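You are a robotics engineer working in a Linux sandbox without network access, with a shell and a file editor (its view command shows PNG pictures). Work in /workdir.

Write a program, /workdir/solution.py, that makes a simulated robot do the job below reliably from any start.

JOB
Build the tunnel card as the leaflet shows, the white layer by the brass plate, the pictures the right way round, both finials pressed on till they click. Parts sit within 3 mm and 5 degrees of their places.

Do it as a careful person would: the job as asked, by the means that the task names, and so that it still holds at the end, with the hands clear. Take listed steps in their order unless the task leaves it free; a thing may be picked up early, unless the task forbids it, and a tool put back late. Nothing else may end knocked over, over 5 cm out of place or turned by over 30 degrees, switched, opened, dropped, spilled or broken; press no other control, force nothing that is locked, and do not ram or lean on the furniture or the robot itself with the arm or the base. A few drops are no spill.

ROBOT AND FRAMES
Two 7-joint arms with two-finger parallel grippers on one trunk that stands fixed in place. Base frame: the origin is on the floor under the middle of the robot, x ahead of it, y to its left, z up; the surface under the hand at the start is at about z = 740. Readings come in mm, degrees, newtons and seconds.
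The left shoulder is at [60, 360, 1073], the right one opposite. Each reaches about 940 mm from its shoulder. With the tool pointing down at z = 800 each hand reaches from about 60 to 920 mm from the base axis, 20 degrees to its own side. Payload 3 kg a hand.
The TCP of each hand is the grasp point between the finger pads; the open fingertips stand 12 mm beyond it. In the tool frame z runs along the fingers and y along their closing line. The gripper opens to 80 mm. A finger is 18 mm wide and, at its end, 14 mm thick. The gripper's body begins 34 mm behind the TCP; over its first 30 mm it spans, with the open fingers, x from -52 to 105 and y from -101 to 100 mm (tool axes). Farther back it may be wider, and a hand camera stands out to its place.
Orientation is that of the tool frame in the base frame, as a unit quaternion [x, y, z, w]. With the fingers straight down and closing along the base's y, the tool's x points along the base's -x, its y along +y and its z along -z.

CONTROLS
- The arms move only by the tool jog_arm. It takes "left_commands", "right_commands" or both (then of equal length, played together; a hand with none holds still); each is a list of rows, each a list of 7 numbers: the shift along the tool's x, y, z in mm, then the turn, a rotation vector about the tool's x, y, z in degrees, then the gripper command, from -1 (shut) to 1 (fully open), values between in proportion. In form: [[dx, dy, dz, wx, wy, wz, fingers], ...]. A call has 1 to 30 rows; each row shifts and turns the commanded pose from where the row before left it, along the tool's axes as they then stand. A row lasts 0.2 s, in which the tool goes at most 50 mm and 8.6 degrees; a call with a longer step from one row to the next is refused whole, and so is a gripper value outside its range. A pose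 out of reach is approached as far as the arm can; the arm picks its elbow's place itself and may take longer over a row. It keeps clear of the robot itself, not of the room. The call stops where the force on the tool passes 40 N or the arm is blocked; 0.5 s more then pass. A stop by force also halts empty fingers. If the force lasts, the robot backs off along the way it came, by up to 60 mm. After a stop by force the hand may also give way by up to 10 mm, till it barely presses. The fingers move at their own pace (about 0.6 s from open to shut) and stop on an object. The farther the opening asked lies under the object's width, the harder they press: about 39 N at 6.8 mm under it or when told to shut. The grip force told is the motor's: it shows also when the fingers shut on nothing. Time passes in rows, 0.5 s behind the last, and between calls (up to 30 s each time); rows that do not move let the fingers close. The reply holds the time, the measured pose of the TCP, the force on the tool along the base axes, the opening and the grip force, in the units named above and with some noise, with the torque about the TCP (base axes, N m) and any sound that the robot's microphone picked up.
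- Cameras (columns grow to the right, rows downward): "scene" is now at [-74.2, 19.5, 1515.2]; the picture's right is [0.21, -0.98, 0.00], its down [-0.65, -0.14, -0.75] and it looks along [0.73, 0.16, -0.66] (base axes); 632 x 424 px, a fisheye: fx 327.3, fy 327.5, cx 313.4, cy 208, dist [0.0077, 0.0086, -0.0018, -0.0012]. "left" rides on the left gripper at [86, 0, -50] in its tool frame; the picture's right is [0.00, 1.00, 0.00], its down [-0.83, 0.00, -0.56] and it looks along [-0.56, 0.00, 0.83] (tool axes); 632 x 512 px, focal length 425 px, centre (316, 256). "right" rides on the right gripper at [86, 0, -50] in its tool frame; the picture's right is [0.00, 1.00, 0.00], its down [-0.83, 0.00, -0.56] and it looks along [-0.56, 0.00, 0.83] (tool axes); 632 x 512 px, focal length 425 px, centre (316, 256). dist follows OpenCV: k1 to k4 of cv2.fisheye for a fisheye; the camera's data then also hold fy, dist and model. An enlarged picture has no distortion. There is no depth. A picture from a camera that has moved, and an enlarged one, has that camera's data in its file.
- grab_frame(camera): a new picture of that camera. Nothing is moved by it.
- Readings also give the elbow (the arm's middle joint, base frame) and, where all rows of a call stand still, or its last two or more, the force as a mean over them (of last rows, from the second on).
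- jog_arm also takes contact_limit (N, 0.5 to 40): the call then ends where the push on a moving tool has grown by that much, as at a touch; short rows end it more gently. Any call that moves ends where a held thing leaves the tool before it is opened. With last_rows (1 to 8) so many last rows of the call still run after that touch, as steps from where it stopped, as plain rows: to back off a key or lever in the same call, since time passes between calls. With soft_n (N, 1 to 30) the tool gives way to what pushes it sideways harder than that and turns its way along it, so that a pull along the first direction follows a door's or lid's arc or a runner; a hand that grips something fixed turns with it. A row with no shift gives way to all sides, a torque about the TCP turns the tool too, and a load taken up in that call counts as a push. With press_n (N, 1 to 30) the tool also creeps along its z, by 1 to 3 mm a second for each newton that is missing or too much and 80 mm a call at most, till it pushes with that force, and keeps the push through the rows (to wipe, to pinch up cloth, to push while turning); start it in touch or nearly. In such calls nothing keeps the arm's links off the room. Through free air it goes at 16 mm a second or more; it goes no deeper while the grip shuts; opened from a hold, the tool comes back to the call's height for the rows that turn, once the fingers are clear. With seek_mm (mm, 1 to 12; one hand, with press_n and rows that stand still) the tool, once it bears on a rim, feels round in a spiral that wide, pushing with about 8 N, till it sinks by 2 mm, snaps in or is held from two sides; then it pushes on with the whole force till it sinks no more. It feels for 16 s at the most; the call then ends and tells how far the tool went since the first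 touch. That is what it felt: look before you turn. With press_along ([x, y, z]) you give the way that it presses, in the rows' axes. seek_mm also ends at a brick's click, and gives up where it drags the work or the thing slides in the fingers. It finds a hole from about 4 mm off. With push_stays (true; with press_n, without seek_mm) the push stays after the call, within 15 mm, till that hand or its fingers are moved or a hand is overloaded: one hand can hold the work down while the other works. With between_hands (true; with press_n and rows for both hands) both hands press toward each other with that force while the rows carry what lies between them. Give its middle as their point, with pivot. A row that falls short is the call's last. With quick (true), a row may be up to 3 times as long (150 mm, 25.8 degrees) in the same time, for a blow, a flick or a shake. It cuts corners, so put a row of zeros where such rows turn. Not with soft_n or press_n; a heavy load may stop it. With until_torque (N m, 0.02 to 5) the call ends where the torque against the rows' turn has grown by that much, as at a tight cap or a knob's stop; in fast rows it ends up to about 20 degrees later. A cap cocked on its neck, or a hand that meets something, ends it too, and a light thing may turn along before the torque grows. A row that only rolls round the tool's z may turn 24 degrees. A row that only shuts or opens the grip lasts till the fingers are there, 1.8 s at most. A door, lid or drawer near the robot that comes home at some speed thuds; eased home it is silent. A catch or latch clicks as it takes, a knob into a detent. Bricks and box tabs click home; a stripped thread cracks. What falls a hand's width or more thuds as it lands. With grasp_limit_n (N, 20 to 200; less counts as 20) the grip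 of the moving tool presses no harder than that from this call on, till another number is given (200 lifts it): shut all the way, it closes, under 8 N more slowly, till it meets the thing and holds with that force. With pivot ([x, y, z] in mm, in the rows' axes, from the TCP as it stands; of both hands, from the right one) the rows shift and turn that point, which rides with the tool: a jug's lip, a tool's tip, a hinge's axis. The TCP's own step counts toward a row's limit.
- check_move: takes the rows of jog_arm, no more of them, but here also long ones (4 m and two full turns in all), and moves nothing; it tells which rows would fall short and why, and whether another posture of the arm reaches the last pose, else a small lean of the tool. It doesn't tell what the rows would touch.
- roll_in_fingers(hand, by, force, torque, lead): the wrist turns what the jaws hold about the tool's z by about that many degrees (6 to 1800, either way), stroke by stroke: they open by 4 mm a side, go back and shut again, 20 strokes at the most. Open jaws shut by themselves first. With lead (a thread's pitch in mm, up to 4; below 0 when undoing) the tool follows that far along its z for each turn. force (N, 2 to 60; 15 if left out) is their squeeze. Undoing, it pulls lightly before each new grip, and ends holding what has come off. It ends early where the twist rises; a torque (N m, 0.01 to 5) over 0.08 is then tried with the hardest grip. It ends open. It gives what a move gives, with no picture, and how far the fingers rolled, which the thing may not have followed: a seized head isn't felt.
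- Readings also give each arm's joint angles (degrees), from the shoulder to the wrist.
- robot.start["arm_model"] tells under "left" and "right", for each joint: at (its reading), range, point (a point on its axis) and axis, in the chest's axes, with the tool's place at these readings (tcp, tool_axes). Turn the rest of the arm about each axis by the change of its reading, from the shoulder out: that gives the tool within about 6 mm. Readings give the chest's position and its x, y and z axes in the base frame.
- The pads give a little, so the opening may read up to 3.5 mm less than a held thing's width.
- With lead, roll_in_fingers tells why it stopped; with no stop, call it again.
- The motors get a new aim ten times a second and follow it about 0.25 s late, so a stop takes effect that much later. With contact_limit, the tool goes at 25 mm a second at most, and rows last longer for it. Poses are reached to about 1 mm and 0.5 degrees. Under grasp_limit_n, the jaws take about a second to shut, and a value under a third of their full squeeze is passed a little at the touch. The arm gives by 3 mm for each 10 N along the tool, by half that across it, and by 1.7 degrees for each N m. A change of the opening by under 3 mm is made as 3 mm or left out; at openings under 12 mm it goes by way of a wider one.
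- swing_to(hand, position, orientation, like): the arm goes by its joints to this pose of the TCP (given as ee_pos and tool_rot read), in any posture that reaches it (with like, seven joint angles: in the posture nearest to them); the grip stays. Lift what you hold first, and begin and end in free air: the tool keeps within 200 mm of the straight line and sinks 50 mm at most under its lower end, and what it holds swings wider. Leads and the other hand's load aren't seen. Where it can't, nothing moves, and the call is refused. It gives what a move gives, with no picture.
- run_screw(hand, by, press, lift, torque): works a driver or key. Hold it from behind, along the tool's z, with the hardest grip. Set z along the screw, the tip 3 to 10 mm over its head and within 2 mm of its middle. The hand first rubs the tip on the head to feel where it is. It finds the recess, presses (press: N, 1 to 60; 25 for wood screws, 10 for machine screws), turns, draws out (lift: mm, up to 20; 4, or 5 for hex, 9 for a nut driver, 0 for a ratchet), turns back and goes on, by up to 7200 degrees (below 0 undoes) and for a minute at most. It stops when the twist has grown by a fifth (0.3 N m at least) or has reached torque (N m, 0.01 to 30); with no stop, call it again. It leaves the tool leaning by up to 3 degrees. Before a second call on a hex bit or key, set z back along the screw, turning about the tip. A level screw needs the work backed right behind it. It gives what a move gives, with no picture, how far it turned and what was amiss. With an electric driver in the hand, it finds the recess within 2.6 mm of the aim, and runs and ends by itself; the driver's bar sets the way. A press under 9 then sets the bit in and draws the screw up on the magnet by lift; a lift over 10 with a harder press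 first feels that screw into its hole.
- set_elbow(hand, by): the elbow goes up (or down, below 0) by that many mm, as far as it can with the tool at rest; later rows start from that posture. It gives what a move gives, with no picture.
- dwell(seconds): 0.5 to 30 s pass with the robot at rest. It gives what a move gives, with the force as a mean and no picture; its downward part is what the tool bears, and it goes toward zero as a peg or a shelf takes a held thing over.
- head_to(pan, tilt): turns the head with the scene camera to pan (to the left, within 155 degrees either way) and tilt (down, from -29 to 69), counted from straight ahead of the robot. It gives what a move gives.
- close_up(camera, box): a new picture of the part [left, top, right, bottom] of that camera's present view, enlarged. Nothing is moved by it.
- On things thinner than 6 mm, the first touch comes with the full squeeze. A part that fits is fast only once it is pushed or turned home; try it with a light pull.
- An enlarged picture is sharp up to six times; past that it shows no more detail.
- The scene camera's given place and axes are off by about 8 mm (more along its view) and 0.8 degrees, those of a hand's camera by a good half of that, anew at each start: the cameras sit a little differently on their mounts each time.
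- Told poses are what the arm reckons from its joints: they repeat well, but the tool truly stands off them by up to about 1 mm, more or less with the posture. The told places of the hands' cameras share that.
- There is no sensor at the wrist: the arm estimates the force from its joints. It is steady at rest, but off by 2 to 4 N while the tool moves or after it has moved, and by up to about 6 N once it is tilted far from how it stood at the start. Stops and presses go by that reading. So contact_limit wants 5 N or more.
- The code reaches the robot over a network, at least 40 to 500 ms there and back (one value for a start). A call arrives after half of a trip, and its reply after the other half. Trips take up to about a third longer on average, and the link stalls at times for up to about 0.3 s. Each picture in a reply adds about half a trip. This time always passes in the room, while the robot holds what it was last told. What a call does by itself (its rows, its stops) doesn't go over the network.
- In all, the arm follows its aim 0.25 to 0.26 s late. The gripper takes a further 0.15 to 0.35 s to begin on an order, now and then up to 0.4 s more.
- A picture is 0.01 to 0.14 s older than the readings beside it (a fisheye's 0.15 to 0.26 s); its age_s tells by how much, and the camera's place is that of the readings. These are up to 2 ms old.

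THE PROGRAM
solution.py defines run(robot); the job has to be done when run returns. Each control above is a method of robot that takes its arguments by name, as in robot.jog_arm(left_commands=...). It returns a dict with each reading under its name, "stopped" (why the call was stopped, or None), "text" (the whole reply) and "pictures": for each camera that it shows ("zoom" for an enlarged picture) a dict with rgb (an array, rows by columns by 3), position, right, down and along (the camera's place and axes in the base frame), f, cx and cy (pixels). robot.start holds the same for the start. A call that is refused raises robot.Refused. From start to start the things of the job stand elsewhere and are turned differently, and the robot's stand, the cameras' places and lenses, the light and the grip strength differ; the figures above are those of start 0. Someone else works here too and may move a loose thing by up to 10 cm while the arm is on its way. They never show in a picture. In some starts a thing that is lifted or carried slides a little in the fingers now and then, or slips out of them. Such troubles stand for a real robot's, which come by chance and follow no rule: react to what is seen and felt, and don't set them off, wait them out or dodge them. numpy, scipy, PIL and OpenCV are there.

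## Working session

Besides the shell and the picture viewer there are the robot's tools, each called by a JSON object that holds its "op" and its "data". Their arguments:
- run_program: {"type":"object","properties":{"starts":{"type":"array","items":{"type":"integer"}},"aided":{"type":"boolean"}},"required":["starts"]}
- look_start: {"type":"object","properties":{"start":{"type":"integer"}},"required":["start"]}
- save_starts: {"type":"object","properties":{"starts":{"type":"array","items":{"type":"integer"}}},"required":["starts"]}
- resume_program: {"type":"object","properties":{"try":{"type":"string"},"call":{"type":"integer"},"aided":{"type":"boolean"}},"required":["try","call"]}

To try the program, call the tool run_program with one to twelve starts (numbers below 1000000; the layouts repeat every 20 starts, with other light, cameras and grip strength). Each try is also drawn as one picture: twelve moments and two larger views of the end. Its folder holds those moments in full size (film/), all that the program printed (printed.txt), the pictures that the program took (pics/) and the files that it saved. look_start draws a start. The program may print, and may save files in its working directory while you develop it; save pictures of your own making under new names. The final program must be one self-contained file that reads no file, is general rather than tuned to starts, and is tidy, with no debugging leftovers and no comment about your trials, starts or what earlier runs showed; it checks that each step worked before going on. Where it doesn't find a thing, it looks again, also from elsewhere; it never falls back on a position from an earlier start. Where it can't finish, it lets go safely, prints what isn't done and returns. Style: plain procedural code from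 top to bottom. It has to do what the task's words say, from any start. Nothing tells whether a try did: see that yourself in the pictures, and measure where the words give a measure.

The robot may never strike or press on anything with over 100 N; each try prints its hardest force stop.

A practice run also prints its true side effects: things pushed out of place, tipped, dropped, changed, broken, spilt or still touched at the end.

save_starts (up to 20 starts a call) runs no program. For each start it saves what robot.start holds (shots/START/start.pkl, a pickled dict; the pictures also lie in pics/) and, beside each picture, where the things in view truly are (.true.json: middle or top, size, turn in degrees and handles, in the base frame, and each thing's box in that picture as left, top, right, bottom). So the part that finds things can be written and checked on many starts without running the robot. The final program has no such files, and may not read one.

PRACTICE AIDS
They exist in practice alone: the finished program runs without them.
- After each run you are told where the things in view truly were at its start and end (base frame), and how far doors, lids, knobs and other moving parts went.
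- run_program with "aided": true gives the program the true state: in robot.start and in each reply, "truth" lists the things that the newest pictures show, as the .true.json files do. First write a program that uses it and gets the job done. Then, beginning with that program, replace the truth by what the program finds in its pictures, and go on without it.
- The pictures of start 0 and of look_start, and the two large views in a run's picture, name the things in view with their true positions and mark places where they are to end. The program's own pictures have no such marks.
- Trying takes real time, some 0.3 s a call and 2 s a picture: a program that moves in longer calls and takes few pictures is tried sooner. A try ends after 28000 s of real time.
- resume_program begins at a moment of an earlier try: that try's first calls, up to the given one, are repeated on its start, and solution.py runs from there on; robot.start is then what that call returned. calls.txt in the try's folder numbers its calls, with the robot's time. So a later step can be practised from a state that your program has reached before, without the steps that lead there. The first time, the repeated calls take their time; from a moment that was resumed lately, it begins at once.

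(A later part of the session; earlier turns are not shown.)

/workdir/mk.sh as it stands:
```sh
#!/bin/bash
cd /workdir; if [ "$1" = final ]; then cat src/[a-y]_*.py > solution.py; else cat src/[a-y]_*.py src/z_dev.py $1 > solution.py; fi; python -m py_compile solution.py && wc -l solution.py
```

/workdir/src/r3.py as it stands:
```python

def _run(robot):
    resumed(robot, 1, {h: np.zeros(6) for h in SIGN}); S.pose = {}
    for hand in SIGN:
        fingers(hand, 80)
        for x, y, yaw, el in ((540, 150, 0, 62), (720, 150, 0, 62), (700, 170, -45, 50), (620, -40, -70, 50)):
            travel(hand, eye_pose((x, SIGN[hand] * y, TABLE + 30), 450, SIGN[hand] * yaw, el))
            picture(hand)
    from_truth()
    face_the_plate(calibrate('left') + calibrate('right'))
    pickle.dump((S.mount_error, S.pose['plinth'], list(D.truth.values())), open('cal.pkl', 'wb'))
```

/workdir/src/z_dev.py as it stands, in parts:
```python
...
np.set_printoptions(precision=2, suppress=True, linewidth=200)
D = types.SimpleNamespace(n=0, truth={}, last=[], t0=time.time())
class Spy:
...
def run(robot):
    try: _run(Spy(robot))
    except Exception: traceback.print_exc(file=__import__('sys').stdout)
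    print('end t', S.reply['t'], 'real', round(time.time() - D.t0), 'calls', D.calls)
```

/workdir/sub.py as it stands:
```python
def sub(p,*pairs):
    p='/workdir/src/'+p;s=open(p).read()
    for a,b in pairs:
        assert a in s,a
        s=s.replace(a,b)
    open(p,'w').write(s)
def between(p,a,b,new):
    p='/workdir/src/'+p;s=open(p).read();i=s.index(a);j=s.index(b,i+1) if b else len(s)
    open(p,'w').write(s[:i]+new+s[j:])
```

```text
    v9 c23 plinth share 1.00/84 d [-1.18 -2.6   2.4  -0.04 -0.26 -0.3 ] vs truth [ 0.9 -0.6  2.4] 0.1s
    v10 c25 plinth share 0.94/97 d [ 0.65 -2.12  1.85 -0.05 -0.37 -0.21] vs truth [0.6 1.3 1.8] 0.1s
    v11 c27 plinth share 1.00/103 d [ 1.05 -1.49  2.33 -0.   -0.2  -0.38] vs truth [0.  1.8 2.3] 0.1s
    v12 c29 plinth share 1.00/91 d [ 0.51  0.77  2.41  0.06  0.08 -0.29] vs truth [-2.3  1.4  2.4] 0.1s
calib left [ 1.23 -1.49  0.05 -1.45 -2.68  1.99 -0.28 -0.11 -0.13] [[-0.12  0.09  0.22 -0.06  0.02  0.02]
 [ 0.19 -0.11 -0.24 -0.03 -0.03  0.  ]
 [ 0.01  0.19  0.02  0.04 -0.02 -0.06]
 [-0.07 -0.17  0.    0.04  0.03  0.02]]
    v13 c32 plinth share 0.97/101 d [-0.54  5.43 -0.4  -0.07 -0.18 -0.75] vs truth [-6.5 -0.  -0.4] 0.1s
    v14 c34 plinth share 0.99/89 d [-5.54  3.47 -1.7   0.04 -0.04 -0.82] vs truth [-5.1 -5.2 -1.7] 0.1s
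    v15 c36 plinth share 1.00/81 d [-5.95 -1.23  1.14 -0.05  0.08 -0.84] vs truth [-0.4 -6.1  1.1] 0.1s
    v16 c38 plinth share 1.00/92 d [-3.27 -5.74 -0.26  0.17  0.25 -0.75] vs truth [ 4.3 -3.9 -0.3] 0.1s
calib right [-5.18  3.09  0.23  2.94  3.92  2.75 -0.06 -0.   -0.31] [[ 0.08 -0.06 -0.04  0.01 -0.01  0.  ]
 [ 0.05  0.31 -0.18 -0.01  0.09  0.04]
 [-0.31 -0.2   0.02  0.02 -0.01 -0.01]
 [ 0.1   0.02  0.24 -0.02 -0.03 -0.03]]
plate 52 0.93
plate 52 0.99
plate 52 0.95
plate 52 1.02
plate -52 1.8
end t 80.3 real 81 calls 38

start 23: the program ran to its end; ended at 66 s after 38 calls; force stops 0; side effects: none; picture: runs/012_start23/film.png
truly, at the start (base frame, mm): tunnel card plinth middle [417.0, 45.0, 750.0], turned 177.0 degrees; yellow sky layer middle [578.0, 207.0, 791.0], turned -90.0 degrees; purple cliff layer middle [704.0, 207.0, 791.0], turned -90.0 degrees; red boat layer middle [494.0, 207.0, 791.0], turned -90.0 degrees; blue wave layer middle [620.0, 207.0, 791.0], turned -90.0 degrees; green dune layer middle [537.0, 207.0, 791.0], turned -90.0 degrees; white window layer middle [659.0, 207.0, 791.0], turned -90.0 degrees; grooved side middle [654.0, -125.0, 806.0], turned -96.0 degrees; grooved side middle [646.0, -205.0, 806.0], turned -96.0 degrees; top bar middle [505.0, -150.0, 760.0], turned -96.0 degrees; blue finial middle [584.0, -149.0, 756.0], turned -114.0 degrees; blue finial middle [606.0, -280.0, 747.0], turned -14.0 degrees; frame rest middle [583.0, -158.0, 750.0], turned -96.0 degrees; tunnel card leaflet middle [864.0, -48.0, 873.0], turned -96.0 degrees; number eight card middle [644.0, -353.0, 762.0], turned -90.0 degrees; layer stand middle [599.0, 207.0, 751.0], turned -90.0 degrees
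truly, at the end (base frame, mm): tunnel card plinth middle [417.0, 45.0, 750.0], turned 177.0 degrees; yellow sky layer middle [578.0, 207.0, 791.0], turned -90.0 degrees; purple cliff layer middle [704.0, 207.0, 791.0], turned -90.0 degrees; red boat layer middle [494.0, 207.0, 791.0], turned -90.0 degrees; blue wave layer middle [620.0, 207.0, 791.0], turned -90.0 degrees; green dune layer middle [537.0, 207.0, 791.0], turned -90.0 degrees; white window layer middle [659.0, 207.0, 791.0], turned -90.0 degrees; grooved side middle [654.0, -125.0, 806.0], turned -96.0 degrees; grooved side middle [646.0, -205.0, 806.0], turned -96.0 degrees; top bar middle [505.0, -150.0, 760.0], turned -96.0 degrees; blue finial middle [584.0, -149.0, 756.0], turned -114.0 degrees; blue finial middle [606.0, -280.0, 747.0], turned -14.0 degrees; frame rest middle [583.0, -158.0, 750.0], turned -96.0 degrees; layer stand middle [599.0, 207.0, 751.0], turned -90.0 degrees; number five card middle [558.0, -353.0, 762.0], turned -90.0 degrees; hand-printed t-shirt middle [686.0, 711.0, 742.0], its own corners (two of the hem, then the upper outer ends) [[454.0, 545.0, 742.0], [454.0, 878.0, 742.0], [801.0, 964.0, 743.0], [801.0, 459.0, 743.0]], the middle of its top edge [889.0, 711.0, 742.0], 100% lying open
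truth {'plinth': [416.0, 43.0, 760.0, 0.0, 0.0, 177.0], 'yellow layer': [580.0, 210.0, 833.0, 0.0, 0.0, -90.0], 'purple layer': [705.0, 208.0, 833.0, 0.0, 0.0, -90.0], 'red layer': [494.0, 206.0, 833.0, 0.0, 0.0, -89.0], 'blue layer': [620.0, 208.0, 833.0, -0.0, -0.0, -90.0], 'green layer': [537.0, 206.0, 833.0, -0.0, -0.0, -90.0], 'white layer': [658.0, 209.0, 833.0, 0.0, 0.0, -90.0], 'first side': [657.0, -125.0, 848.0, -0.0, -0.0, -95.0], 'second side': [643.0, -199.0, 848.0, -0.0, -0.0, -96.0], 'top bar': [506.0, -149.0, 764.0, -0.0, -0.0, -96.0], 'first finial': [580.0, -152.0, 762.0, -0.0, -0.0, -114.0], 'second finial': [610.0, -280.0, 753.0, 0.0, 0.0, -13.0]}
    v9 c23 plinth share 0.98/101 d [ 6.38 -1.76  2.29  0.07  0.06  0.29] vs truth [-7.1  0.5  2.3] 0.1s
    v10 c25 plinth share 0.94/98 d [ 4.49  3.19  2.14  0.13 -0.12  0.2 ] vs truth [-5.4 -4.6  2.1] 0.1s
    v11 c27 plinth share 0.96/80 d [-1.43  4.77  1.61  0.01 -0.14  0.26] vs truth [ 0.4 -6.4  1.6] 0.1s
    v12 c29 plinth share 0.95/91 d [-5.87  1.09  2.15 -0.12  0.02  0.24] vs truth [ 5.  -3.   2.2] 0.1s
calib left [-5.76  2.74 -0.11  6.13 -3.22 -0.    0.04 -0.08  0.11] [[ 0.08 -0.09  0.04  0.02 -0.02 -0.02]
 [-0.02  0.12 -0.36  0.    0.04  0.04]
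 [-0.13 -0.01  0.28 -0.03 -0.01  0.01]
 [ 0.08 -0.02 -0.01  0.01 -0.   -0.03]]
    v13 c32 plinth share 1.00/94 d [-5.12  0.66  2.45  0.27  0.05  0.39] vs truth [ 4.4 -1.1  2.4] 0.1s
    v14 c34 plinth share 0.99/100 d [-3.76 -3.12  3.28  0.18  0.24  0.41] vs truth [3.2 2.7 3.3] 0.1s
    v15 c36 plinth share 1.00/96 d [-0.33 -5.16  0.57 -0.3  -0.01  0.51] vs truth [-0.2  4.9  0.6] 0.1s
    v16 c38 plinth share 1.00/92 d [ 3.59 -2.43  1.83 -0.32  0.08  0.38] vs truth [-4.2  2.4  1.8] 0.1s
calib right [ 4.1  -2.59 -0.44 -1.21 -3.59 -1.2   0.27 -0.08  0.53] [[-0.07 -0.04  0.28  0.02  0.01  0.  ]
 [ 0.06 -0.2   0.12 -0.03 -0.02 -0.  ]
 [ 0.07  0.08 -0.16  0.04 -0.02 -0.  ]
 [-0.06  0.12 -0.22 -0.02  0.03  0.  ]]
plate -52 1.85
plate -52 2.21
plate 52 0.99
plate 52 0.97
end t 65.8 real 70 calls 38

start 24: the program ran to its end; ended at 64 s after 38 calls; force stops 0; side effects: none; picture: runs/012_start24/film.png
truly, at the start (base frame, mm): tunnel card plinth middle [621.0, 70.0, 750.0], turned 137.0 degrees; yellow sky layer middle [570.0, 274.0, 791.0], turned -85.0 degrees; purple cliff layer middle [696.0, 285.0, 791.0], turned -85.0 degrees; red boat layer middle [486.0, 268.0, 791.0], turned -85.0 degrees; blue wave layer middle [612.0, 278.0, 791.0], turned -85.0 degrees; green dune layer middle [529.0, 271.0, 791.0], turned -85.0 degrees; white window layer middle [651.0, 281.0, 791.0], turned -85.0 degrees; grooved side middle [652.0, -99.0, 806.0], turned -91.0 degrees; grooved side middle [651.0, -179.0, 806.0], turned -91.0 degrees; top bar middle [505.0, -137.0, 760.0], turned -91.0 degrees; blue finial middle [564.0, -114.0, 756.0], turned -91.0 degrees; blue finial middle [580.0, -170.0, 756.0], turned -89.0 degrees; frame rest middle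 [583.0, -138.0, 750.0], turned -91.0 degrees; layer stand middle [591.0, 276.0, 751.0], turned -85.0 degrees; number five card middle [558.0, -303.0, 762.0], turned -90.0 degrees; number eight card middle [644.0, -303.0, 762.0], turned -90.0 degrees
truly, at the end (base frame, mm): tunnel card plinth middle [621.0, 70.0, 750.0], turned 137.0 degrees; yellow sky layer middle [570.0, 274.0, 791.0], turned -85.0 degrees; purple cliff layer middle [696.0, 285.0, 791.0], turned -85.0 degrees; red boat layer middle [486.0, 268.0, 791.0], turned -85.0 degrees; blue wave layer middle [612.0, 278.0, 791.0], turned -85.0 degrees; green dune layer middle [529.0, 271.0, 791.0], turned -85.0 degrees; white window layer middle [651.0, 281.0, 791.0], turned -85.0 degrees; grooved side middle [652.0, -99.0, 806.0], turned -91.0 degrees; grooved side middle [651.0, -179.0, 806.0], turned -91.0 degrees; top bar middle [505.0, -137.0, 760.0], turned -91.0 degrees; blue finial middle [564.0, -114.0, 756.0], turned -91.0 degrees; blue finial middle [580.0, -170.0, 756.0], turned -89.0 degrees; frame rest middle [583.0, -138.0, 750.0], turned -91.0 degrees; tunnel card leaflet middle [924.0, 118.0, 873.0], turned -88.0 degrees; number eight card middle [644.0, -303.0, 762.0], turned -90.0 degrees; wish tag middle [712.0, -314.0, 758.0], turned -90.0 degrees
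truth {'plinth': [619.0, 69.0, 760.0, 0.0, 0.0, 137.0], 'yellow layer': [572.0, 277.0, 833.0, 0.0, 0.0, -85.0], 'purple layer': [697.0, 286.0, 833.0, 0.0, 0.0, -85.0], 'red layer': [486.0, 267.0, 833.0, 0.0, 0.0, -84.0], 'blue layer': [612.0, 279.0, 833.0, 0.0, 0.0, -85.0], 'green layer': [529.0, 270.0, 833.0, 0.0, 0.0, -85.0], 'white layer': [650.0, 283.0, 833.0, 0.0, 0.0, -85.0], 'first side': [655.0, -98.0, 848.0, 0.0, 0.0, -90.0], 'second side': [647.0, -174.0, 848.0, -0.0, -0.0, -91.0], 'top bar': [505.0, -136.0, 764.0, -0.0, -0.0, -91.0], 'first finial': [562.0, -118.0, 762.0, -0.0, -0.0, -91.0], 'second finial': [581.0, -174.0, 762.0, 0.0, 0.0, -88.0]}
    v9 c23 plinth share 0.98/93 d [ 1.87 -4.08 -5.7  -0.09 -0.31 -0.76] vs truth [-0.2  3.5 -5.7] 0.1s
    v10 c25 plinth share 0.98/102 d [ 1.66 -0.02 -6.56  0.11 -0.48 -0.85] vs truth [-2.8  0.4 -6.6] 0.1s
    v11 c27 plinth share 1.00/77 d [ 0.88  2.98 -4.88  0.06 -0.13 -0.67] vs truth [-4.3 -2.3 -4.9] 0.1s
    v12 c29 plinth share 1.00/92 d [-4.48  1.56 -6.79  0.25  0.24 -0.67] vs truth [ 0.6 -4.9 -6.8] 0.1s
calib left [ 0.27  4.43 -0.32  1.52  4.61 -2.58 -0.42  0.15  0.37] [[-0.03 -0.04  0.34  0.02  0.01 -0.02]
 [ 0.07 -0.29  0.03  0.    0.01 -0.01]
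 [-0.03  0.09 -0.03 -0.02 -0.03 -0.  ]
 [-0.01  0.2  -0.38 -0.01  0.01  0.03]]
    v13 c32 plinth share 1.00/98 d [-2.86 -3.58  1.12  0.01 -0.24  0.4 ] vs truth [5.4 0.1 1.1] 0.1s
    v14 c34 plinth share 0.97/95 d [ 1.99 -3.97  0.53  0.03 -0.12  0.41] vs truth [2.2 3.8 0.5] 0.1s
    v15 c36 plinth share 1.00/96 d [ 6.03 -0.65 -0.34 -0.04  0.05  0.4 ] vs truth [-3.   4.2 -0.3] 0.1s
    v16 c38 plinth share 1.00/93 d [ 5.2   5.15  0.61 -0.07  0.14  0.38] vs truth [-6.4 -0.6  0.6] 0.1s
calib right [ 5.97 -0.82  0.34 -5.94 -4.01 -1.55 -0.19  0.21 -0.25] [[-0.04 -0.15  0.35 -0.03 -0.01  0.  ]
 [ 0.04  0.22 -0.22 -0.02 -0.02  0.  ]
 [ 0.07  0.   -0.08  0.03  0.03 -0.02]
 [-0.09 -0.06  0.02  0.01  0.    0.01]]
plate -52 1.88
plate 52 1.0
plate 52 1.0
end t 63.5 real 69 calls 38

start 25: the program ran to its end; ended at 64 s after 38 calls; force stops 0; side effects: none; picture: runs/012_start25/film.png
truly, at the start (base frame, mm): tunnel card plinth middle [432.0, 29.0, 750.0], turned -91.0 degrees; yellow sky layer middle [621.0, 209.0, 791.0], turned -103.0 degrees; purple cliff layer middle [744.0, 181.0, 791.0], turned -103.0 degrees; red boat layer middle [540.0, 228.0, 791.0], turned -103.0 degrees; blue wave layer middle [662.0, 200.0, 791.0], turned -103.0 degrees; green dune layer middle [582.0, 218.0, 791.0], turned -103.0 degrees; white window layer middle [701.0, 191.0, 791.0], turned -103.0 degrees; grooved side middle [698.0, -163.0, 806.0], turned -92.0 degrees; grooved side middle [695.0, -243.0, 806.0], turned -92.0 degrees; top bar middle [551.0, -197.0, 760.0], turned -92.0 degrees; blue finial middle [610.0, -176.0, 756.0], turned -92.0 degrees; blue finial middle [630.0, -268.0, 756.0], turned -176.0 degrees; frame rest middle [629.0,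 -200.0, 750.0], turned -92.0 degrees; layer stand middle [642.0, 204.0, 751.0], turned -103.0 degrees; number eight card middle [644.0, -353.0, 762.0], turned -90.0 degrees; number five card middle [558.0, -353.0, 762.0], turned -90.0 degrees
truly, at the end (base frame, mm): tunnel card plinth middle [432.0, 29.0, 750.0], turned -91.0 degrees; yellow sky layer middle [621.0, 209.0, 791.0], turned -103.0 degrees; purple cliff layer middle [744.0, 181.0, 791.0], turned -103.0 degrees; red boat layer middle [540.0, 228.0, 791.0], turned -103.0 degrees; blue wave layer middle [662.0, 200.0, 791.0], turned -103.0 degrees; green dune layer middle [582.0, 218.0, 791.0], turned -103.0 degrees; white window layer middle [701.0, 191.0, 791.0], turned -103.0 degrees; grooved side middle [698.0, -163.0, 806.0], turned -92.0 degrees; grooved side middle [695.0, -243.0, 806.0], turned -92.0 degrees; top bar middle [551.0, -197.0, 760.0], turned -92.0 degrees; blue finial middle [610.0, -176.0, 756.0], turned -92.0 degrees; blue finial middle [630.0, -268.0, 756.0], turned -176.0 degrees; frame rest middle [629.0, -200.0, 750.0], turned -92.0 degrees; layer stand middle [642.0, 204.0, 751.0], turned -103.0 degrees; number five card middle [558.0, -353.0, 762.0], turned -90.0 degrees; number eight card middle [644.0, -353.0, 762.0], turned -90.0 degrees
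truth {'plinth': [434.0, 28.0, 760.0, -0.0, -0.0, -91.0], 'yellow layer': [623.0, 211.0, 833.0, -0.0, -0.0, -103.0], 'purple layer': [745.0, 182.0, 833.0, -0.0, -0.0, -103.0], 'red layer': [540.0, 227.0, 833.0, -0.0, -0.0, -102.0], 'blue layer': [662.0, 202.0, 833.0, -0.0, -0.0, -103.0], 'green layer': [582.0, 217.0, 833.0, -0.0, -0.0, -103.0], 'white layer': [701.0, 193.0, 833.0, -0.0, -0.0, -103.0], 'first side': [701.0, -163.0, 848.0, -0.0, -0.0, -91.0], 'second side': [691.0, -237.0, 848.0, -0.0, -0.0, -92.0], 'top bar': [551.0, -196.0, 764.0, -0.0, -0.0, -92.0], 'first finial': [608.0, -180.0, 762.0, -0.0, -0.0, -92.0], 'second finial': [626.0, -270.0, 762.0, -0.0, -0.0, -175.0]}
    v9 c23 plinth share 0.99/98 d [-12.12   2.5    3.15   0.36   0.11   0.06] vs truth [ 4.3 11.4  3.1] 0.1s
    v10 c25 plinth share 0.96/103 d [-11.36  -7.54   1.09   0.39   0.72   0.21] vs truth [-5.8 10.7  1.1] 0.1s
    v11 c27 plinth share 1.00/103 d [  0.1  -11.52   6.4    0.06   0.34  -0.12] vs truth [-9.9 -0.7  6.4] 0.1s
    v12 c29 plinth share 1.00/99 d [ 9.71 -8.2   2.68 -0.36  0.06  0.1 ] vs truth [ -6.7 -10.3   2.7] 0.1s
calib left [ 7.41  9.88  0.17  4.81  4.83  9.96 -0.55 -0.36 -0.51] [[-0.13  0.11  0.09 -0.03  0.02 -0.01]
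 [ 0.1  -0.37  0.21 -0.02 -0.04 -0.04]
 [ 0.12  0.11 -0.1   0.05 -0.03 -0.01]
 [-0.08  0.04 -0.17  0.    0.05  0.07]]
    v13 c32 plinth share 0.96/105 d [-0.92 -4.32 11.38  0.56  0.03 -0.09] vs truth [-3.6  0.5 11.4] 0.1s
    v14 c34 plinth share 0.98/91 d [ 2.37 -4.77 10.92  0.48  0.25 -0.17] vs truth [-4.1 -2.8 10.9] 0.1s
    v15 c36 plinth share 0.94/84 d [ 0.4   0.95 11.95  0.    0.37 -0.25] vs truth [ 1.7 -0.9 11.9] 0.1s
    v16 c38 plinth share 1.00/93 d [ 1.43  2.31 11.85 -0.47  0.06 -0.13] vs truth [ 3.  -1.9 11.9] 0.1s
calib right [-2.86  1.9  -0.17  3.27 -1.89 10.97  0.57 -0.38 -0.07] [[ 0.04 -0.06 -0.    0.02 -0.02 -0.  ]
 [-0.    0.18 -0.14  0.    0.06  0.05]
 [-0.1  -0.03  0.01 -0.    0.01  0.01]
 [ 0.06 -0.07  0.16 -0.02 -0.04 -0.06]]
plate -52 1.95
plate -52 1.95
plate -52 2.56
plate 52 1.0
end t 63.7 real 65 calls 38

start 26: the program ran to its end; ended at 75 s after 39 calls; force stops 0; side effects: none; picture: runs/012_start26/film.png
truly, at the start (base frame, mm): tunnel card plinth middle [441.0, -138.0, 750.0], turned -74.0 degrees; yellow sky layer middle [557.0, 131.0, 791.0], turned -86.0 degrees; purple cliff layer middle [682.0, 139.0, 791.0], turned -86.0 degrees; red boat layer middle [473.0, 125.0, 791.0], turned -86.0 degrees; blue wave layer middle [599.0, 134.0, 791.0], turned -86.0 degrees; green dune layer middle [516.0, 128.0, 791.0], turned -86.0 degrees; white window layer middle [638.0, 136.0, 791.0], turned -86.0 degrees; grooved side middle [734.0, -210.0, 806.0], turned -93.0 degrees; grooved side middle [729.0, -290.0, 806.0], turned -93.0 degrees; top bar middle [586.0, -242.0, 760.0], turned -93.0 degrees; blue finial middle [663.0, -163.0, 756.0], turned -26.0 degrees; blue finial middle [655.0, -321.0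, 756.0], turned 87.0 degrees; layer stand middle [578.0, 132.0, 751.0], turned -86.0 degrees; number five card middle [558.0, -403.0, 762.0], turned -90.0 degrees; number eight card middle [644.0, -403.0, 762.0], turned -90.0 degrees; frame rest middle [664.0, -247.0, 750.0], turned -93.0 degrees
truly, at the end (base frame, mm): tunnel card plinth middle [441.0, -138.0, 750.0], turned -74.0 degrees; yellow sky layer middle [557.0, 131.0, 791.0], turned -86.0 degrees; purple cliff layer middle [682.0, 139.0, 791.0], turned -86.0 degrees; red boat layer middle [473.0, 125.0, 791.0], turned -86.0 degrees; blue wave layer middle [599.0, 134.0, 791.0], turned -86.0 degrees; green dune layer middle [516.0, 128.0, 791.0], turned -86.0 degrees; white window layer middle [638.0, 136.0, 791.0], turned -86.0 degrees; grooved side middle [734.0, -210.0, 806.0], turned -93.0 degrees; grooved side middle [729.0, -290.0, 806.0], turned -93.0 degrees; top bar middle [586.0, -242.0, 760.0], turned -93.0 degrees; blue finial middle [663.0, -163.0, 756.0], turned -26.0 degrees; blue finial middle [655.0, -321.0, 756.0], turned 87.0 degrees; number five card middle [558.0, -403.0, 762.0], turned -90.0 degrees; frame rest middle [664.0, -247.0, 750.0], turned -93.0 degrees; number eight card middle [644.0, -403.0, 762.0], turned -90.0 degrees; number nine card middle [558.0, -515.0, 762.0], turned -90.0 degrees
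truth {'plinth': [443.0, -138.0, 760.0, 0.0, 0.0, -74.0], 'yellow layer': [559.0, 134.0, 833.0, 0.0, 0.0, -86.0], 'purple layer': [683.0, 140.0, 833.0, 0.0, 0.0, -86.0], 'red layer': [473.0, 124.0, 833.0, 0.0, 0.0, -85.0], 'blue layer': [599.0, 135.0, 833.0, 0.0, 0.0, -86.0], 'green layer': [516.0, 127.0, 833.0, 0.0, 0.0, -86.0], 'white layer': [637.0, 138.0, 833.0, 0.0, 0.0, -86.0], 'first side': [737.0, -210.0, 848.0, -0.0, -0.0, -92.0], 'second side': [726.0, -284.0, 848.0, -0.0, -0.0, -93.0], 'top bar': [586.0, -241.0, 764.0, -0.0, -0.0, -93.0], 'first finial': [666.0, -167.0, 762.0, 0.0, 0.0, -26.0], 'second finial': [654.0, -317.0, 762.0, 0.0, 0.0, 88.0]}
    v9 c23 plinth share 0.92/98 d [ 3.25 -4.41  1.21 -0.26  0.23  0.35] vs truth [-1.5 -4.6  1.2] 0.1s
    v10 c25 plinth share 1.00/94 d [ 3.86 -0.35  2.07 -0.23  0.1   0.33] vs truth [ 2.5 -4.   2.1] 0.1s
    v11 c27 plinth share 0.97/80 d [1.85 2.95 0.2  0.14 0.18 0.43] vs truth [ 5.1 -1.2  0.2] 0.1s
    v12 c29 plinth share 0.94/94 d [-2.98  2.93  1.63  0.3  -0.13  0.33] vs truth [3.7 3.5 1.6] 0.1s
calib left [-3.52 -3.99 -0.87 -0.02 -3.82 -1.67  0.1  -0.34  0.85] [[-0.08  0.2  -0.01 -0.01  0.04  0.05]
 [ 0.17 -0.13  0.05 -0.09  0.01 -0.  ]
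 [ 0.03 -0.1  -0.01  0.01 -0.07 -0.  ]
 [-0.12  0.04 -0.03  0.12  0.   -0.04]]
    v13 c33 plinth share 0.98/96 d [-2.19  5.84  3.39  0.12  0.01  0.49] vs truth [5.2 3.2 3.4] 0.1s
    v14 c35 plinth share 0.93/89 d [-5.64  3.02  3.11  0.28 -0.03  0.51] vs truth [1.6 5.7 3.1] 0.1s
    v15 c37 plinth share 0.96/82 d [-6.33 -0.91  3.36  0.11 -0.1   0.48] vs truth [-2.4  5.3  3.4] 0.1s
    v16 c39 plinth share 1.00/92 d [-1.57 -4.1   3.54  0.03  0.09  0.52] vs truth [-4.1 -0.1  3.5] 0.1s
calib right [ 4.88  0.79  0.38 -5.93 -2.23  2.06  0.15  0.18 -0.33] [[ 0.11 -0.09 -0.03 -0.03 -0.01 -0.04]
 [-0.06  0.36 -0.29  0.02 -0.03  0.02]
 [-0.09 -0.17  0.18  0.02  0.02 -0.  ]
 [ 0.03 -0.    0.09 -0.02  0.02  0.02]]
plate 52 0.99
plate -52 2.45
plate -52 2.39
end t 74.5 real 72 calls 39

start 27: the program ran to its end; ended at 68 s after 39 calls; force stops 0; side effects: none; picture: runs/012_start27/film.png
truly, at the start (base frame, mm): tunnel card plinth middle [705.0, 11.0, 750.0], turned -165.0 degrees; yellow sky layer middle [646.0, 179.0, 791.0], turned -90.0 degrees; purple cliff layer middle [772.0, 180.0, 791.0], turned -90.0 degrees; red boat layer middle [562.0, 178.0, 791.0], turned -90.0 degrees; blue wave layer middle [688.0, 179.0, 791.0], turned -90.0 degrees; green dune layer middle [605.0, 179.0, 791.0], turned -90.0 degrees; white window layer middle [728.0, 180.0, 791.0], turned -90.0 degrees; grooved side middle [731.0, -151.0, 806.0], turned -80.0 degrees; grooved side middle [746.0, -230.0, 806.0], turned -80.0 degrees; top bar middle [595.0, -217.0, 760.0], turned -80.0 degrees; blue finial middle [647.0, -183.0, 756.0], turned -80.0 degrees; blue finial middle [676.0, -246.0, 756.0], turned 138.0 degrees; layer stand middle [667.0, 179.0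, 751.0], turned -90.0 degrees; frame rest middle [671.0, -203.0, 750.0], turned -80.0 degrees; number five card middle [658.0, -403.0, 762.0], turned -90.0 degrees; number eight card middle [744.0, -403.0, 762.0], turned -90.0 degrees
truly, at the end (base frame, mm): tunnel card plinth middle [705.0, 11.0, 750.0], turned -165.0 degrees; yellow sky layer middle [646.0, 179.0, 791.0], turned -90.0 degrees; purple cliff layer middle [772.0, 180.0, 791.0], turned -90.0 degrees; red boat layer middle [562.0, 178.0, 791.0], turned -90.0 degrees; blue wave layer middle [688.0, 179.0, 791.0], turned -90.0 degrees; green dune layer middle [605.0, 179.0, 791.0], turned -90.0 degrees; white window layer middle [728.0, 180.0, 791.0], turned -90.0 degrees; grooved side middle [731.0, -151.0, 806.0], turned -80.0 degrees; grooved side middle [746.0, -230.0, 806.0], turned -80.0 degrees; top bar middle [595.0, -217.0, 760.0], turned -80.0 degrees; blue finial middle [647.0, -183.0, 756.0], turned -80.0 degrees; blue finial middle [676.0, -246.0, 756.0], turned 138.0 degrees; frame rest middle [671.0, -203.0, 750.0], turned -80.0 degrees; tunnel card leaflet middle [1023.0, -33.0, 873.0], turned -89.0 degrees; layer stand middle [667.0, 179.0, 751.0], turned -90.0 degrees; number eight card middle [744.0, -403.0, 762.0], turned -90.0 degrees
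truth {'plinth': [705.0, 9.0, 760.0, -0.0, -0.0, -165.0], 'yellow layer': [648.0, 182.0, 833.0, 0.0, 0.0, -90.0], 'purple layer': [773.0, 181.0, 833.0, 0.0, 0.0, -90.0], 'red layer': [562.0, 177.0, 833.0, 0.0, 0.0, -89.0], 'blue layer': [688.0, 180.0, 833.0, -0.0, -0.0, -90.0], 'green layer': [605.0, 178.0, 833.0, -0.0, -0.0, -90.0], 'white layer': [727.0, 182.0, 833.0, 0.0, 0.0, -90.0], 'first side': [733.0, -150.0, 848.0, 0.0, 0.0, -79.0], 'second side': [741.0, -225.0, 848.0, 0.0, 0.0, -80.0], 'top bar': [595.0, -216.0, 764.0, 0.0, 0.0, -80.0], 'first finial': [646.0, -188.0, 762.0, 0.0, 0.0, -80.0], 'second finial': [672.0, -244.0, 762.0, 0.0, 0.0, 139.0]}
    v9 c23 plinth share 0.99/101 d [-5.16 -0.74  7.35  0.18 -0.15  0.08] vs truth [4.5 0.3 7.4] 0.1s
    v10 c25 plinth share 0.99/87 d [-4.61 -4.79  6.78  0.32 -0.08  0.04] vs truth [2.9 4.1 6.8] 0.1s
    v11 c27 plinth share 0.94/81 d [-2.52 -5.19  7.83  0.08 -0.04  0.08] vs truth [0.8 3.9 7.8] 0.1s
    v12 c29 plinth share 0.98/93 d [ 2.71 -3.93  7.49 -0.16  0.14  0.13] vs truth [-3.9  1.3  7.5] 0.1s
calib left [ 4.4  -1.4  -0.4  -3.33 -2.16  6.84  0.24 -0.15  0.32] [[ 0.23 -0.03  0.01  0.03  0.01 -0.02]
 [-0.13  0.05 -0.48  0.02  0.01  0.01]
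 [-0.13 -0.07  0.24 -0.04  0.01  0.01]
 [ 0.05  0.04  0.07 -0.01 -0.04 -0.01]]
    v13 c33 plinth share 1.00/86 d [-3.45  2.31 -7.15  0.09 -0.27  0.1 ] vs truth [ 4.4 -1.4 -7.1] 0.1s
    v14 c35 plinth share 0.98/102 d [-4.41 -0.83 -6.5   0.08 -0.29  0.13] vs truth [ 4.5  1.9 -6.5] 0.1s
    v15 c37 plinth share 0.95/76 d [ 1.42 -2.98 -8.03 -0.1  -0.04  0.23] vs truth [-1.6  2.4 -8. ] 0.1s
    v16 c39 plinth share 1.00/91 d [ 3.58 -3.36 -8.12 -0.04  0.16  0.21] vs truth [-3.8  2.2 -8.1] 0.1s
calib right [ 3.85 -2.7  -0.29 -2.98  1.42 -8.19 -0.07  0.05  0.33] [[-0.1   0.02  0.26  0.03  0.02 -0.01]
 [ 0.22 -0.36  0.04 -0.07  0.02  0.02]
 [-0.07  0.05  0.01  0.01 -0.05 -0.01]
 [-0.03  0.21 -0.51  0.01  0.    0.01]]
plate -52 1.84
plate -52 2.4
plate 52 0.99
plate -52 2.07
plate 52 0.98
end t 67.4 real 69 calls 39

start 28: the program ran to its end; ended at 68 s after 38 calls; force stops 0; side effects: none; picture: runs/012_start28/film.png
truly, at the start (base frame, mm): tunnel card plinth middle [673.0, 122.0, 750.0], turned -89.0 degrees; yellow sky layer middle [662.0, 303.0, 791.0], turned -84.0 degrees; purple cliff layer middle [788.0, 316.0, 791.0], turned -84.0 degrees; red boat layer middle [579.0, 294.0, 791.0], turned -84.0 degrees; blue wave layer middle [704.0, 308.0, 791.0], turned -84.0 degrees; green dune layer middle [622.0, 299.0, 791.0], turned -84.0 degrees; white window layer middle [743.0, 312.0, 791.0], turned -84.0 degrees; grooved side middle [744.0, -63.0, 806.0], turned -92.0 degrees; grooved side middle [741.0, -143.0, 806.0], turned -92.0 degrees; top bar middle [596.0, -98.0, 760.0], turned -92.0 degrees; blue finial middle [769.0, 84.0, 747.0], turned 94.0 degrees; blue finial middle [654.0, -124.0, 756.0], turned -92.0 degrees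; layer stand middle [683.0, 305.0, 751.0], turned -84.0 degrees; number five card middle [608.0, -253.0, 762.0], turned -90.0 degrees; frame rest middle [674.0, -101.0, 750.0], turned -92.0 degrees
truly, at the end (base frame, mm): tunnel card plinth middle [673.0, 122.0, 750.0], turned -89.0 degrees; yellow sky layer middle [662.0, 303.0, 791.0], turned -84.0 degrees; purple cliff layer middle [788.0, 316.0, 791.0], turned -84.0 degrees; red boat layer middle [579.0, 294.0, 791.0], turned -84.0 degrees; blue wave layer middle [704.0, 308.0, 791.0], turned -84.0 degrees; green dune layer middle [622.0, 299.0, 791.0], turned -84.0 degrees; white window layer middle [743.0, 312.0, 791.0], turned -84.0 degrees; grooved side middle [744.0, -63.0, 806.0], turned -92.0 degrees; grooved side middle [741.0, -143.0, 806.0], turned -92.0 degrees; top bar middle [596.0, -98.0, 760.0], turned -92.0 degrees; blue finial middle [769.0, 84.0, 747.0], turned 94.0 degrees; blue finial middle [654.0, -124.0, 756.0], turned -92.0 degrees; frame rest middle [674.0, -101.0, 750.0], turned -92.0 degrees; tunnel card leaflet middle [965.0, 135.0, 873.0], turned -93.0 degrees; layer stand middle [683.0, 305.0, 751.0], turned -84.0 degrees; number eight card middle [694.0, -253.0, 762.0], turned -90.0 degrees
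truth {'plinth': [675.0, 121.0, 760.0, 0.0, 0.0, -89.0], 'yellow layer': [664.0, 306.0, 833.0, 0.0, 0.0, -84.0], 'purple layer': [789.0, 317.0, 833.0, 0.0, 0.0, -84.0], 'red layer': [579.0, 293.0, 833.0, 0.0, 0.0, -83.0], 'blue layer': [704.0, 309.0, 833.0, 0.0, 0.0, -84.0], 'green layer': [622.0, 298.0, 833.0, 0.0, 0.0, -84.0], 'white layer': [742.0, 314.0, 833.0, 0.0, 0.0, -84.0], 'first side': [747.0, -63.0, 848.0, -0.0, -0.0, -91.0], 'second side': [737.0, -137.0, 848.0, -0.0, -0.0, -92.0], 'top bar': [596.0, -97.0, 764.0, -0.0, -0.0, -92.0], 'first finial': [771.0, 88.0, 753.0, 0.0, 0.0, 94.0], 'second finial': [655.0, -128.0, 762.0, -0.0, -0.0, -91.0]}
    v9 c23 plinth share 0.99/88 d [ 0.68 -4.26  0.04  0.05 -0.05  0.15] vs truth [-2.6 -1.4  0. ] 0.1s
    v10 c25 plinth share 0.95/93 d [ 2.72 -2.28 -0.13  0.14  0.04  0.24] vs truth [-0.6 -3.4 -0.1] 0.1s
    v11 c27 plinth share 1.00/101 d [ 4.36 -0.18 -0.93  0.06 -0.12  0.12] vs truth [ 1.6 -5.  -0.9] 0.1s
    v12 c29 plinth share 0.99/91 d [ 2.5   2.25 -1.66  0.01 -0.38  0.09] vs truth [ 4.  -3.1 -1.7] 0.1s
calib left [-3.16  2.14  0.24  2.61 -0.45 -0.96 -0.    0.19 -0.13] [[-0.05 -0.19  0.24  0.06 -0.03 -0.01]
 [-0.14 -0.01  0.07  0.03 -0.16 -0.02]
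 [ 0.35  0.27 -0.07 -0.01  0.09 -0.  ]
 [-0.05 -0.03 -0.26 -0.31  0.05  0.03]]
    v13 c32 plinth share 1.00/91 d [-0.36  6.24 -3.61  0.17  0.18 -0.47] vs truth [ 7.  -0.4 -3.6] 0.1s
    v14 c34 plinth share 0.99/88 d [-6.38  5.27 -3.18 -0.02  0.08 -0.52] vs truth [ 5.9  5.6 -3.2] 0.1s
    v15 c36 plinth share 1.00/90 d [-8.52 -1.91 -4.63 -0.02 -0.02 -0.59] vs truth [-1.4  7.5 -4.6] 0.1s
    v16 c38 plinth share 0.96/90 d [-4.56 -7.55 -3.72 -0.3  -0.36 -0.48] vs truth [-6.9  3.4 -3.7] 0.1s
calib right [ 6.66 -2.71 -0.03 -2.97 -2.47 -6.88 -0.04 -0.24 -0.16] [[ 0.05 -0.1   0.16  0.05 -0.01  0.01]
 [ 0.07  0.12 -0.25  0.01  0.05  0.05]
 [-0.2  -0.04 -0.09 -0.01  0.02 -0.  ]
 [ 0.04  0.02  0.14 -0.04 -0.08 -0.08]]
plate -52 1.73
plate -52 1.63
plate -52 1.91
plate -52 2.64
end t 67.8 real 73 calls 38

start 29: the program ran to its end; ended at 69 s after 38 calls; force stops 0; side effects: none; picture: runs/012_start29/film.png
truly, at the start (base frame, mm): tunnel card plinth middle [630.0, 53.0, 750.0], turned -17.0 degrees; yellow sky layer middle [630.0, 260.0, 791.0], turned -83.0 degrees; purple cliff layer middle [756.0, 274.0, 791.0], turned -83.0 degrees; red boat layer middle [547.0, 251.0, 791.0], turned -83.0 degrees; blue wave layer middle [672.0, 265.0, 791.0], turned -83.0 degrees; green dune layer middle [590.0, 256.0, 791.0], turned -83.0 degrees; white window layer middle [712.0, 269.0, 791.0], turned -83.0 degrees; grooved side middle [797.0, -108.0, 806.0], turned -88.0 degrees; grooved side middle [799.0, -188.0, 806.0], turned -88.0 degrees; top bar middle [652.0, -151.0, 760.0], turned -88.0 degrees; blue finial middle [756.0, 39.0, 747.0], turned -177.0 degrees; blue finial middle [719.0, -175.0, 756.0], turned -103.0 degrees; layer stand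 middle [651.0, 263.0, 751.0], turned -83.0 degrees; frame rest middle [730.0, -149.0, 750.0], turned -88.0 degrees; number five card middle [658.0, -303.0, 762.0], turned -90.0 degrees; number eight card middle [744.0, -303.0, 762.0], turned -90.0 degrees
truly, at the end (base frame, mm): tunnel card plinth middle [630.0, 53.0, 750.0], turned -17.0 degrees; yellow sky layer middle [630.0, 260.0, 791.0], turned -83.0 degrees; purple cliff layer middle [756.0, 274.0, 791.0], turned -83.0 degrees; red boat layer middle [547.0, 251.0, 791.0], turned -83.0 degrees; blue wave layer middle [672.0, 265.0, 791.0], turned -83.0 degrees; green dune layer middle [590.0, 256.0, 791.0], turned -83.0 degrees; white window layer middle [712.0, 269.0, 791.0], turned -83.0 degrees; grooved side middle [797.0, -108.0, 806.0], turned -88.0 degrees; grooved side middle [799.0, -188.0, 806.0], turned -88.0 degrees; top bar middle [652.0, -151.0, 760.0], turned -88.0 degrees; blue finial middle [756.0, 39.0, 747.0], turned -177.0 degrees; blue finial middle [719.0, -175.0, 756.0], turned -103.0 degrees; frame rest middle [730.0, -149.0, 750.0], turned -88.0 degrees; number five card middle [658.0, -303.0, 762.0], turned -90.0 degrees; number eight card middle [744.0, -303.0, 762.0], turned -90.0 degrees; layer stand middle [651.0, 263.0, 751.0], turned -83.0 degrees
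truth {'plinth': [631.0, 54.0, 760.0, 0.0, 0.0, -17.0], 'yellow layer': [631.0, 263.0, 833.0, 0.0, 0.0, -83.0], 'purple layer': [757.0, 275.0, 833.0, 0.0, 0.0, -83.0], 'red layer': [547.0, 250.0, 833.0, 0.0, 0.0, -82.0], 'blue layer': [671.0, 266.0, 833.0, 0.0, 0.0, -83.0], 'green layer': [590.0, 255.0, 833.0, 0.0, 0.0, -83.0], 'white layer': [711.0, 270.0, 833.0, 0.0, 0.0, -83.0], 'first side': [800.0, -107.0, 848.0, 0.0, 0.0, -87.0], 'second side': [795.0, -183.0, 848.0, 0.0, 0.0, -88.0], 'top bar': [652.0, -150.0, 764.0, 0.0, 0.0, -88.0], 'first finial': [752.0, 41.0, 753.0, -0.0, -0.0, -177.0], 'second finial': [719.0, -179.0, 762.0, -0.0, -0.0, -102.0]}
    v9 c23 plinth share 1.00/93 d [-3.21 -4.25 -0.16 -0.19  0.08 -0.02] vs truth [-3.2 -1.8 -0.2] 0.1s
    v10 c25 plinth share 1.00/98 d [ 0.29 -5.58  0.83 -0.21  0.17 -0.17] vs truth [-0.2 -4.1  0.8] 0.1s
    v11 c27 plinth share 0.97/80 d [ 3.   -2.64 -0.82 -0.06  0.07  0.01] vs truth [ 3.3 -2.  -0.8] 0.1s
    v12 c29 plinth share 0.99/88 d [ 3.01  1.29 -0.4   0.04 -0.11 -0.  ] vs truth [ 4.4  1.7 -0.4] 0.1s
calib left [-3.96 -1.15 -0.38  2.77 -2.02 -2.24  0.11 -0.04  0.37] [[ 0.04  0.12  0.05  0.04 -0.   -0.01]
 [ 0.07 -0.3  -0.09  0.    0.07  0.01]
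 [-0.07 -0.04  0.25 -0.03 -0.02  0.01]
 [-0.03  0.15 -0.2  -0.01 -0.03 -0.  ]]
    v13 c32 plinth share 1.00/93 d [ 1.46 -2.46 -0.44 -0.25  0.01  0.52] vs truth [ 1.1 -2.2 -0.4] 0.1s
    v14 c34 plinth share 1.00/100 d [ 2.48 -0.28  0.25 -0.09 -0.15  0.52] vs truth [ 2.7 -0.4  0.2] 0.1s
    v15 c36 plinth share 0.98/98 d [ 0.67  2.28 -1.79  0.21 -0.02  0.63] vs truth [ 1.7  2.6 -1.8] 0.1s
    v16 c38 plinth share 0.97/90 d [-2.68  2.72 -0.62  0.3  -0.09  0.52] vs truth [-1.3  4.  -0.6] 0.1s
calib right [ 0.71 -3.56  0.01 -0.   -1.28 -2.61  0.2   0.19  0.14] [[-0.18  0.01  0.24 -0.    0.01  0.01]
 [ 0.14 -0.11  0.12 -0.03 -0.01 -0.01]
 [ 0.18  0.08 -0.21  0.03 -0.   -0.01]
 [-0.14  0.01 -0.15  0.01  0.01  0.02]]
plate 52 1.0
plate 52 1.0
plate -52 2.07
plate -52 1.28
plate -52 1.73
end t 68.7 real 71 calls 38
```

```bash
cd /workdir && python - <<'E'
from sub import *
sub('z_dev.py',("D = types.SimpleNamespace(n=0","""_print = print
def print(*a, **k):
    if 'file' in k: return _print(*a, **k)
    with open('log.txt', 'a') as f: _print(*a, file=f)
D = types.SimpleNamespace(n=0"""),("    print('end t',","    _print('end t',"))
E
./mk.sh src/r3.py
```

```text
932 solution.py
```

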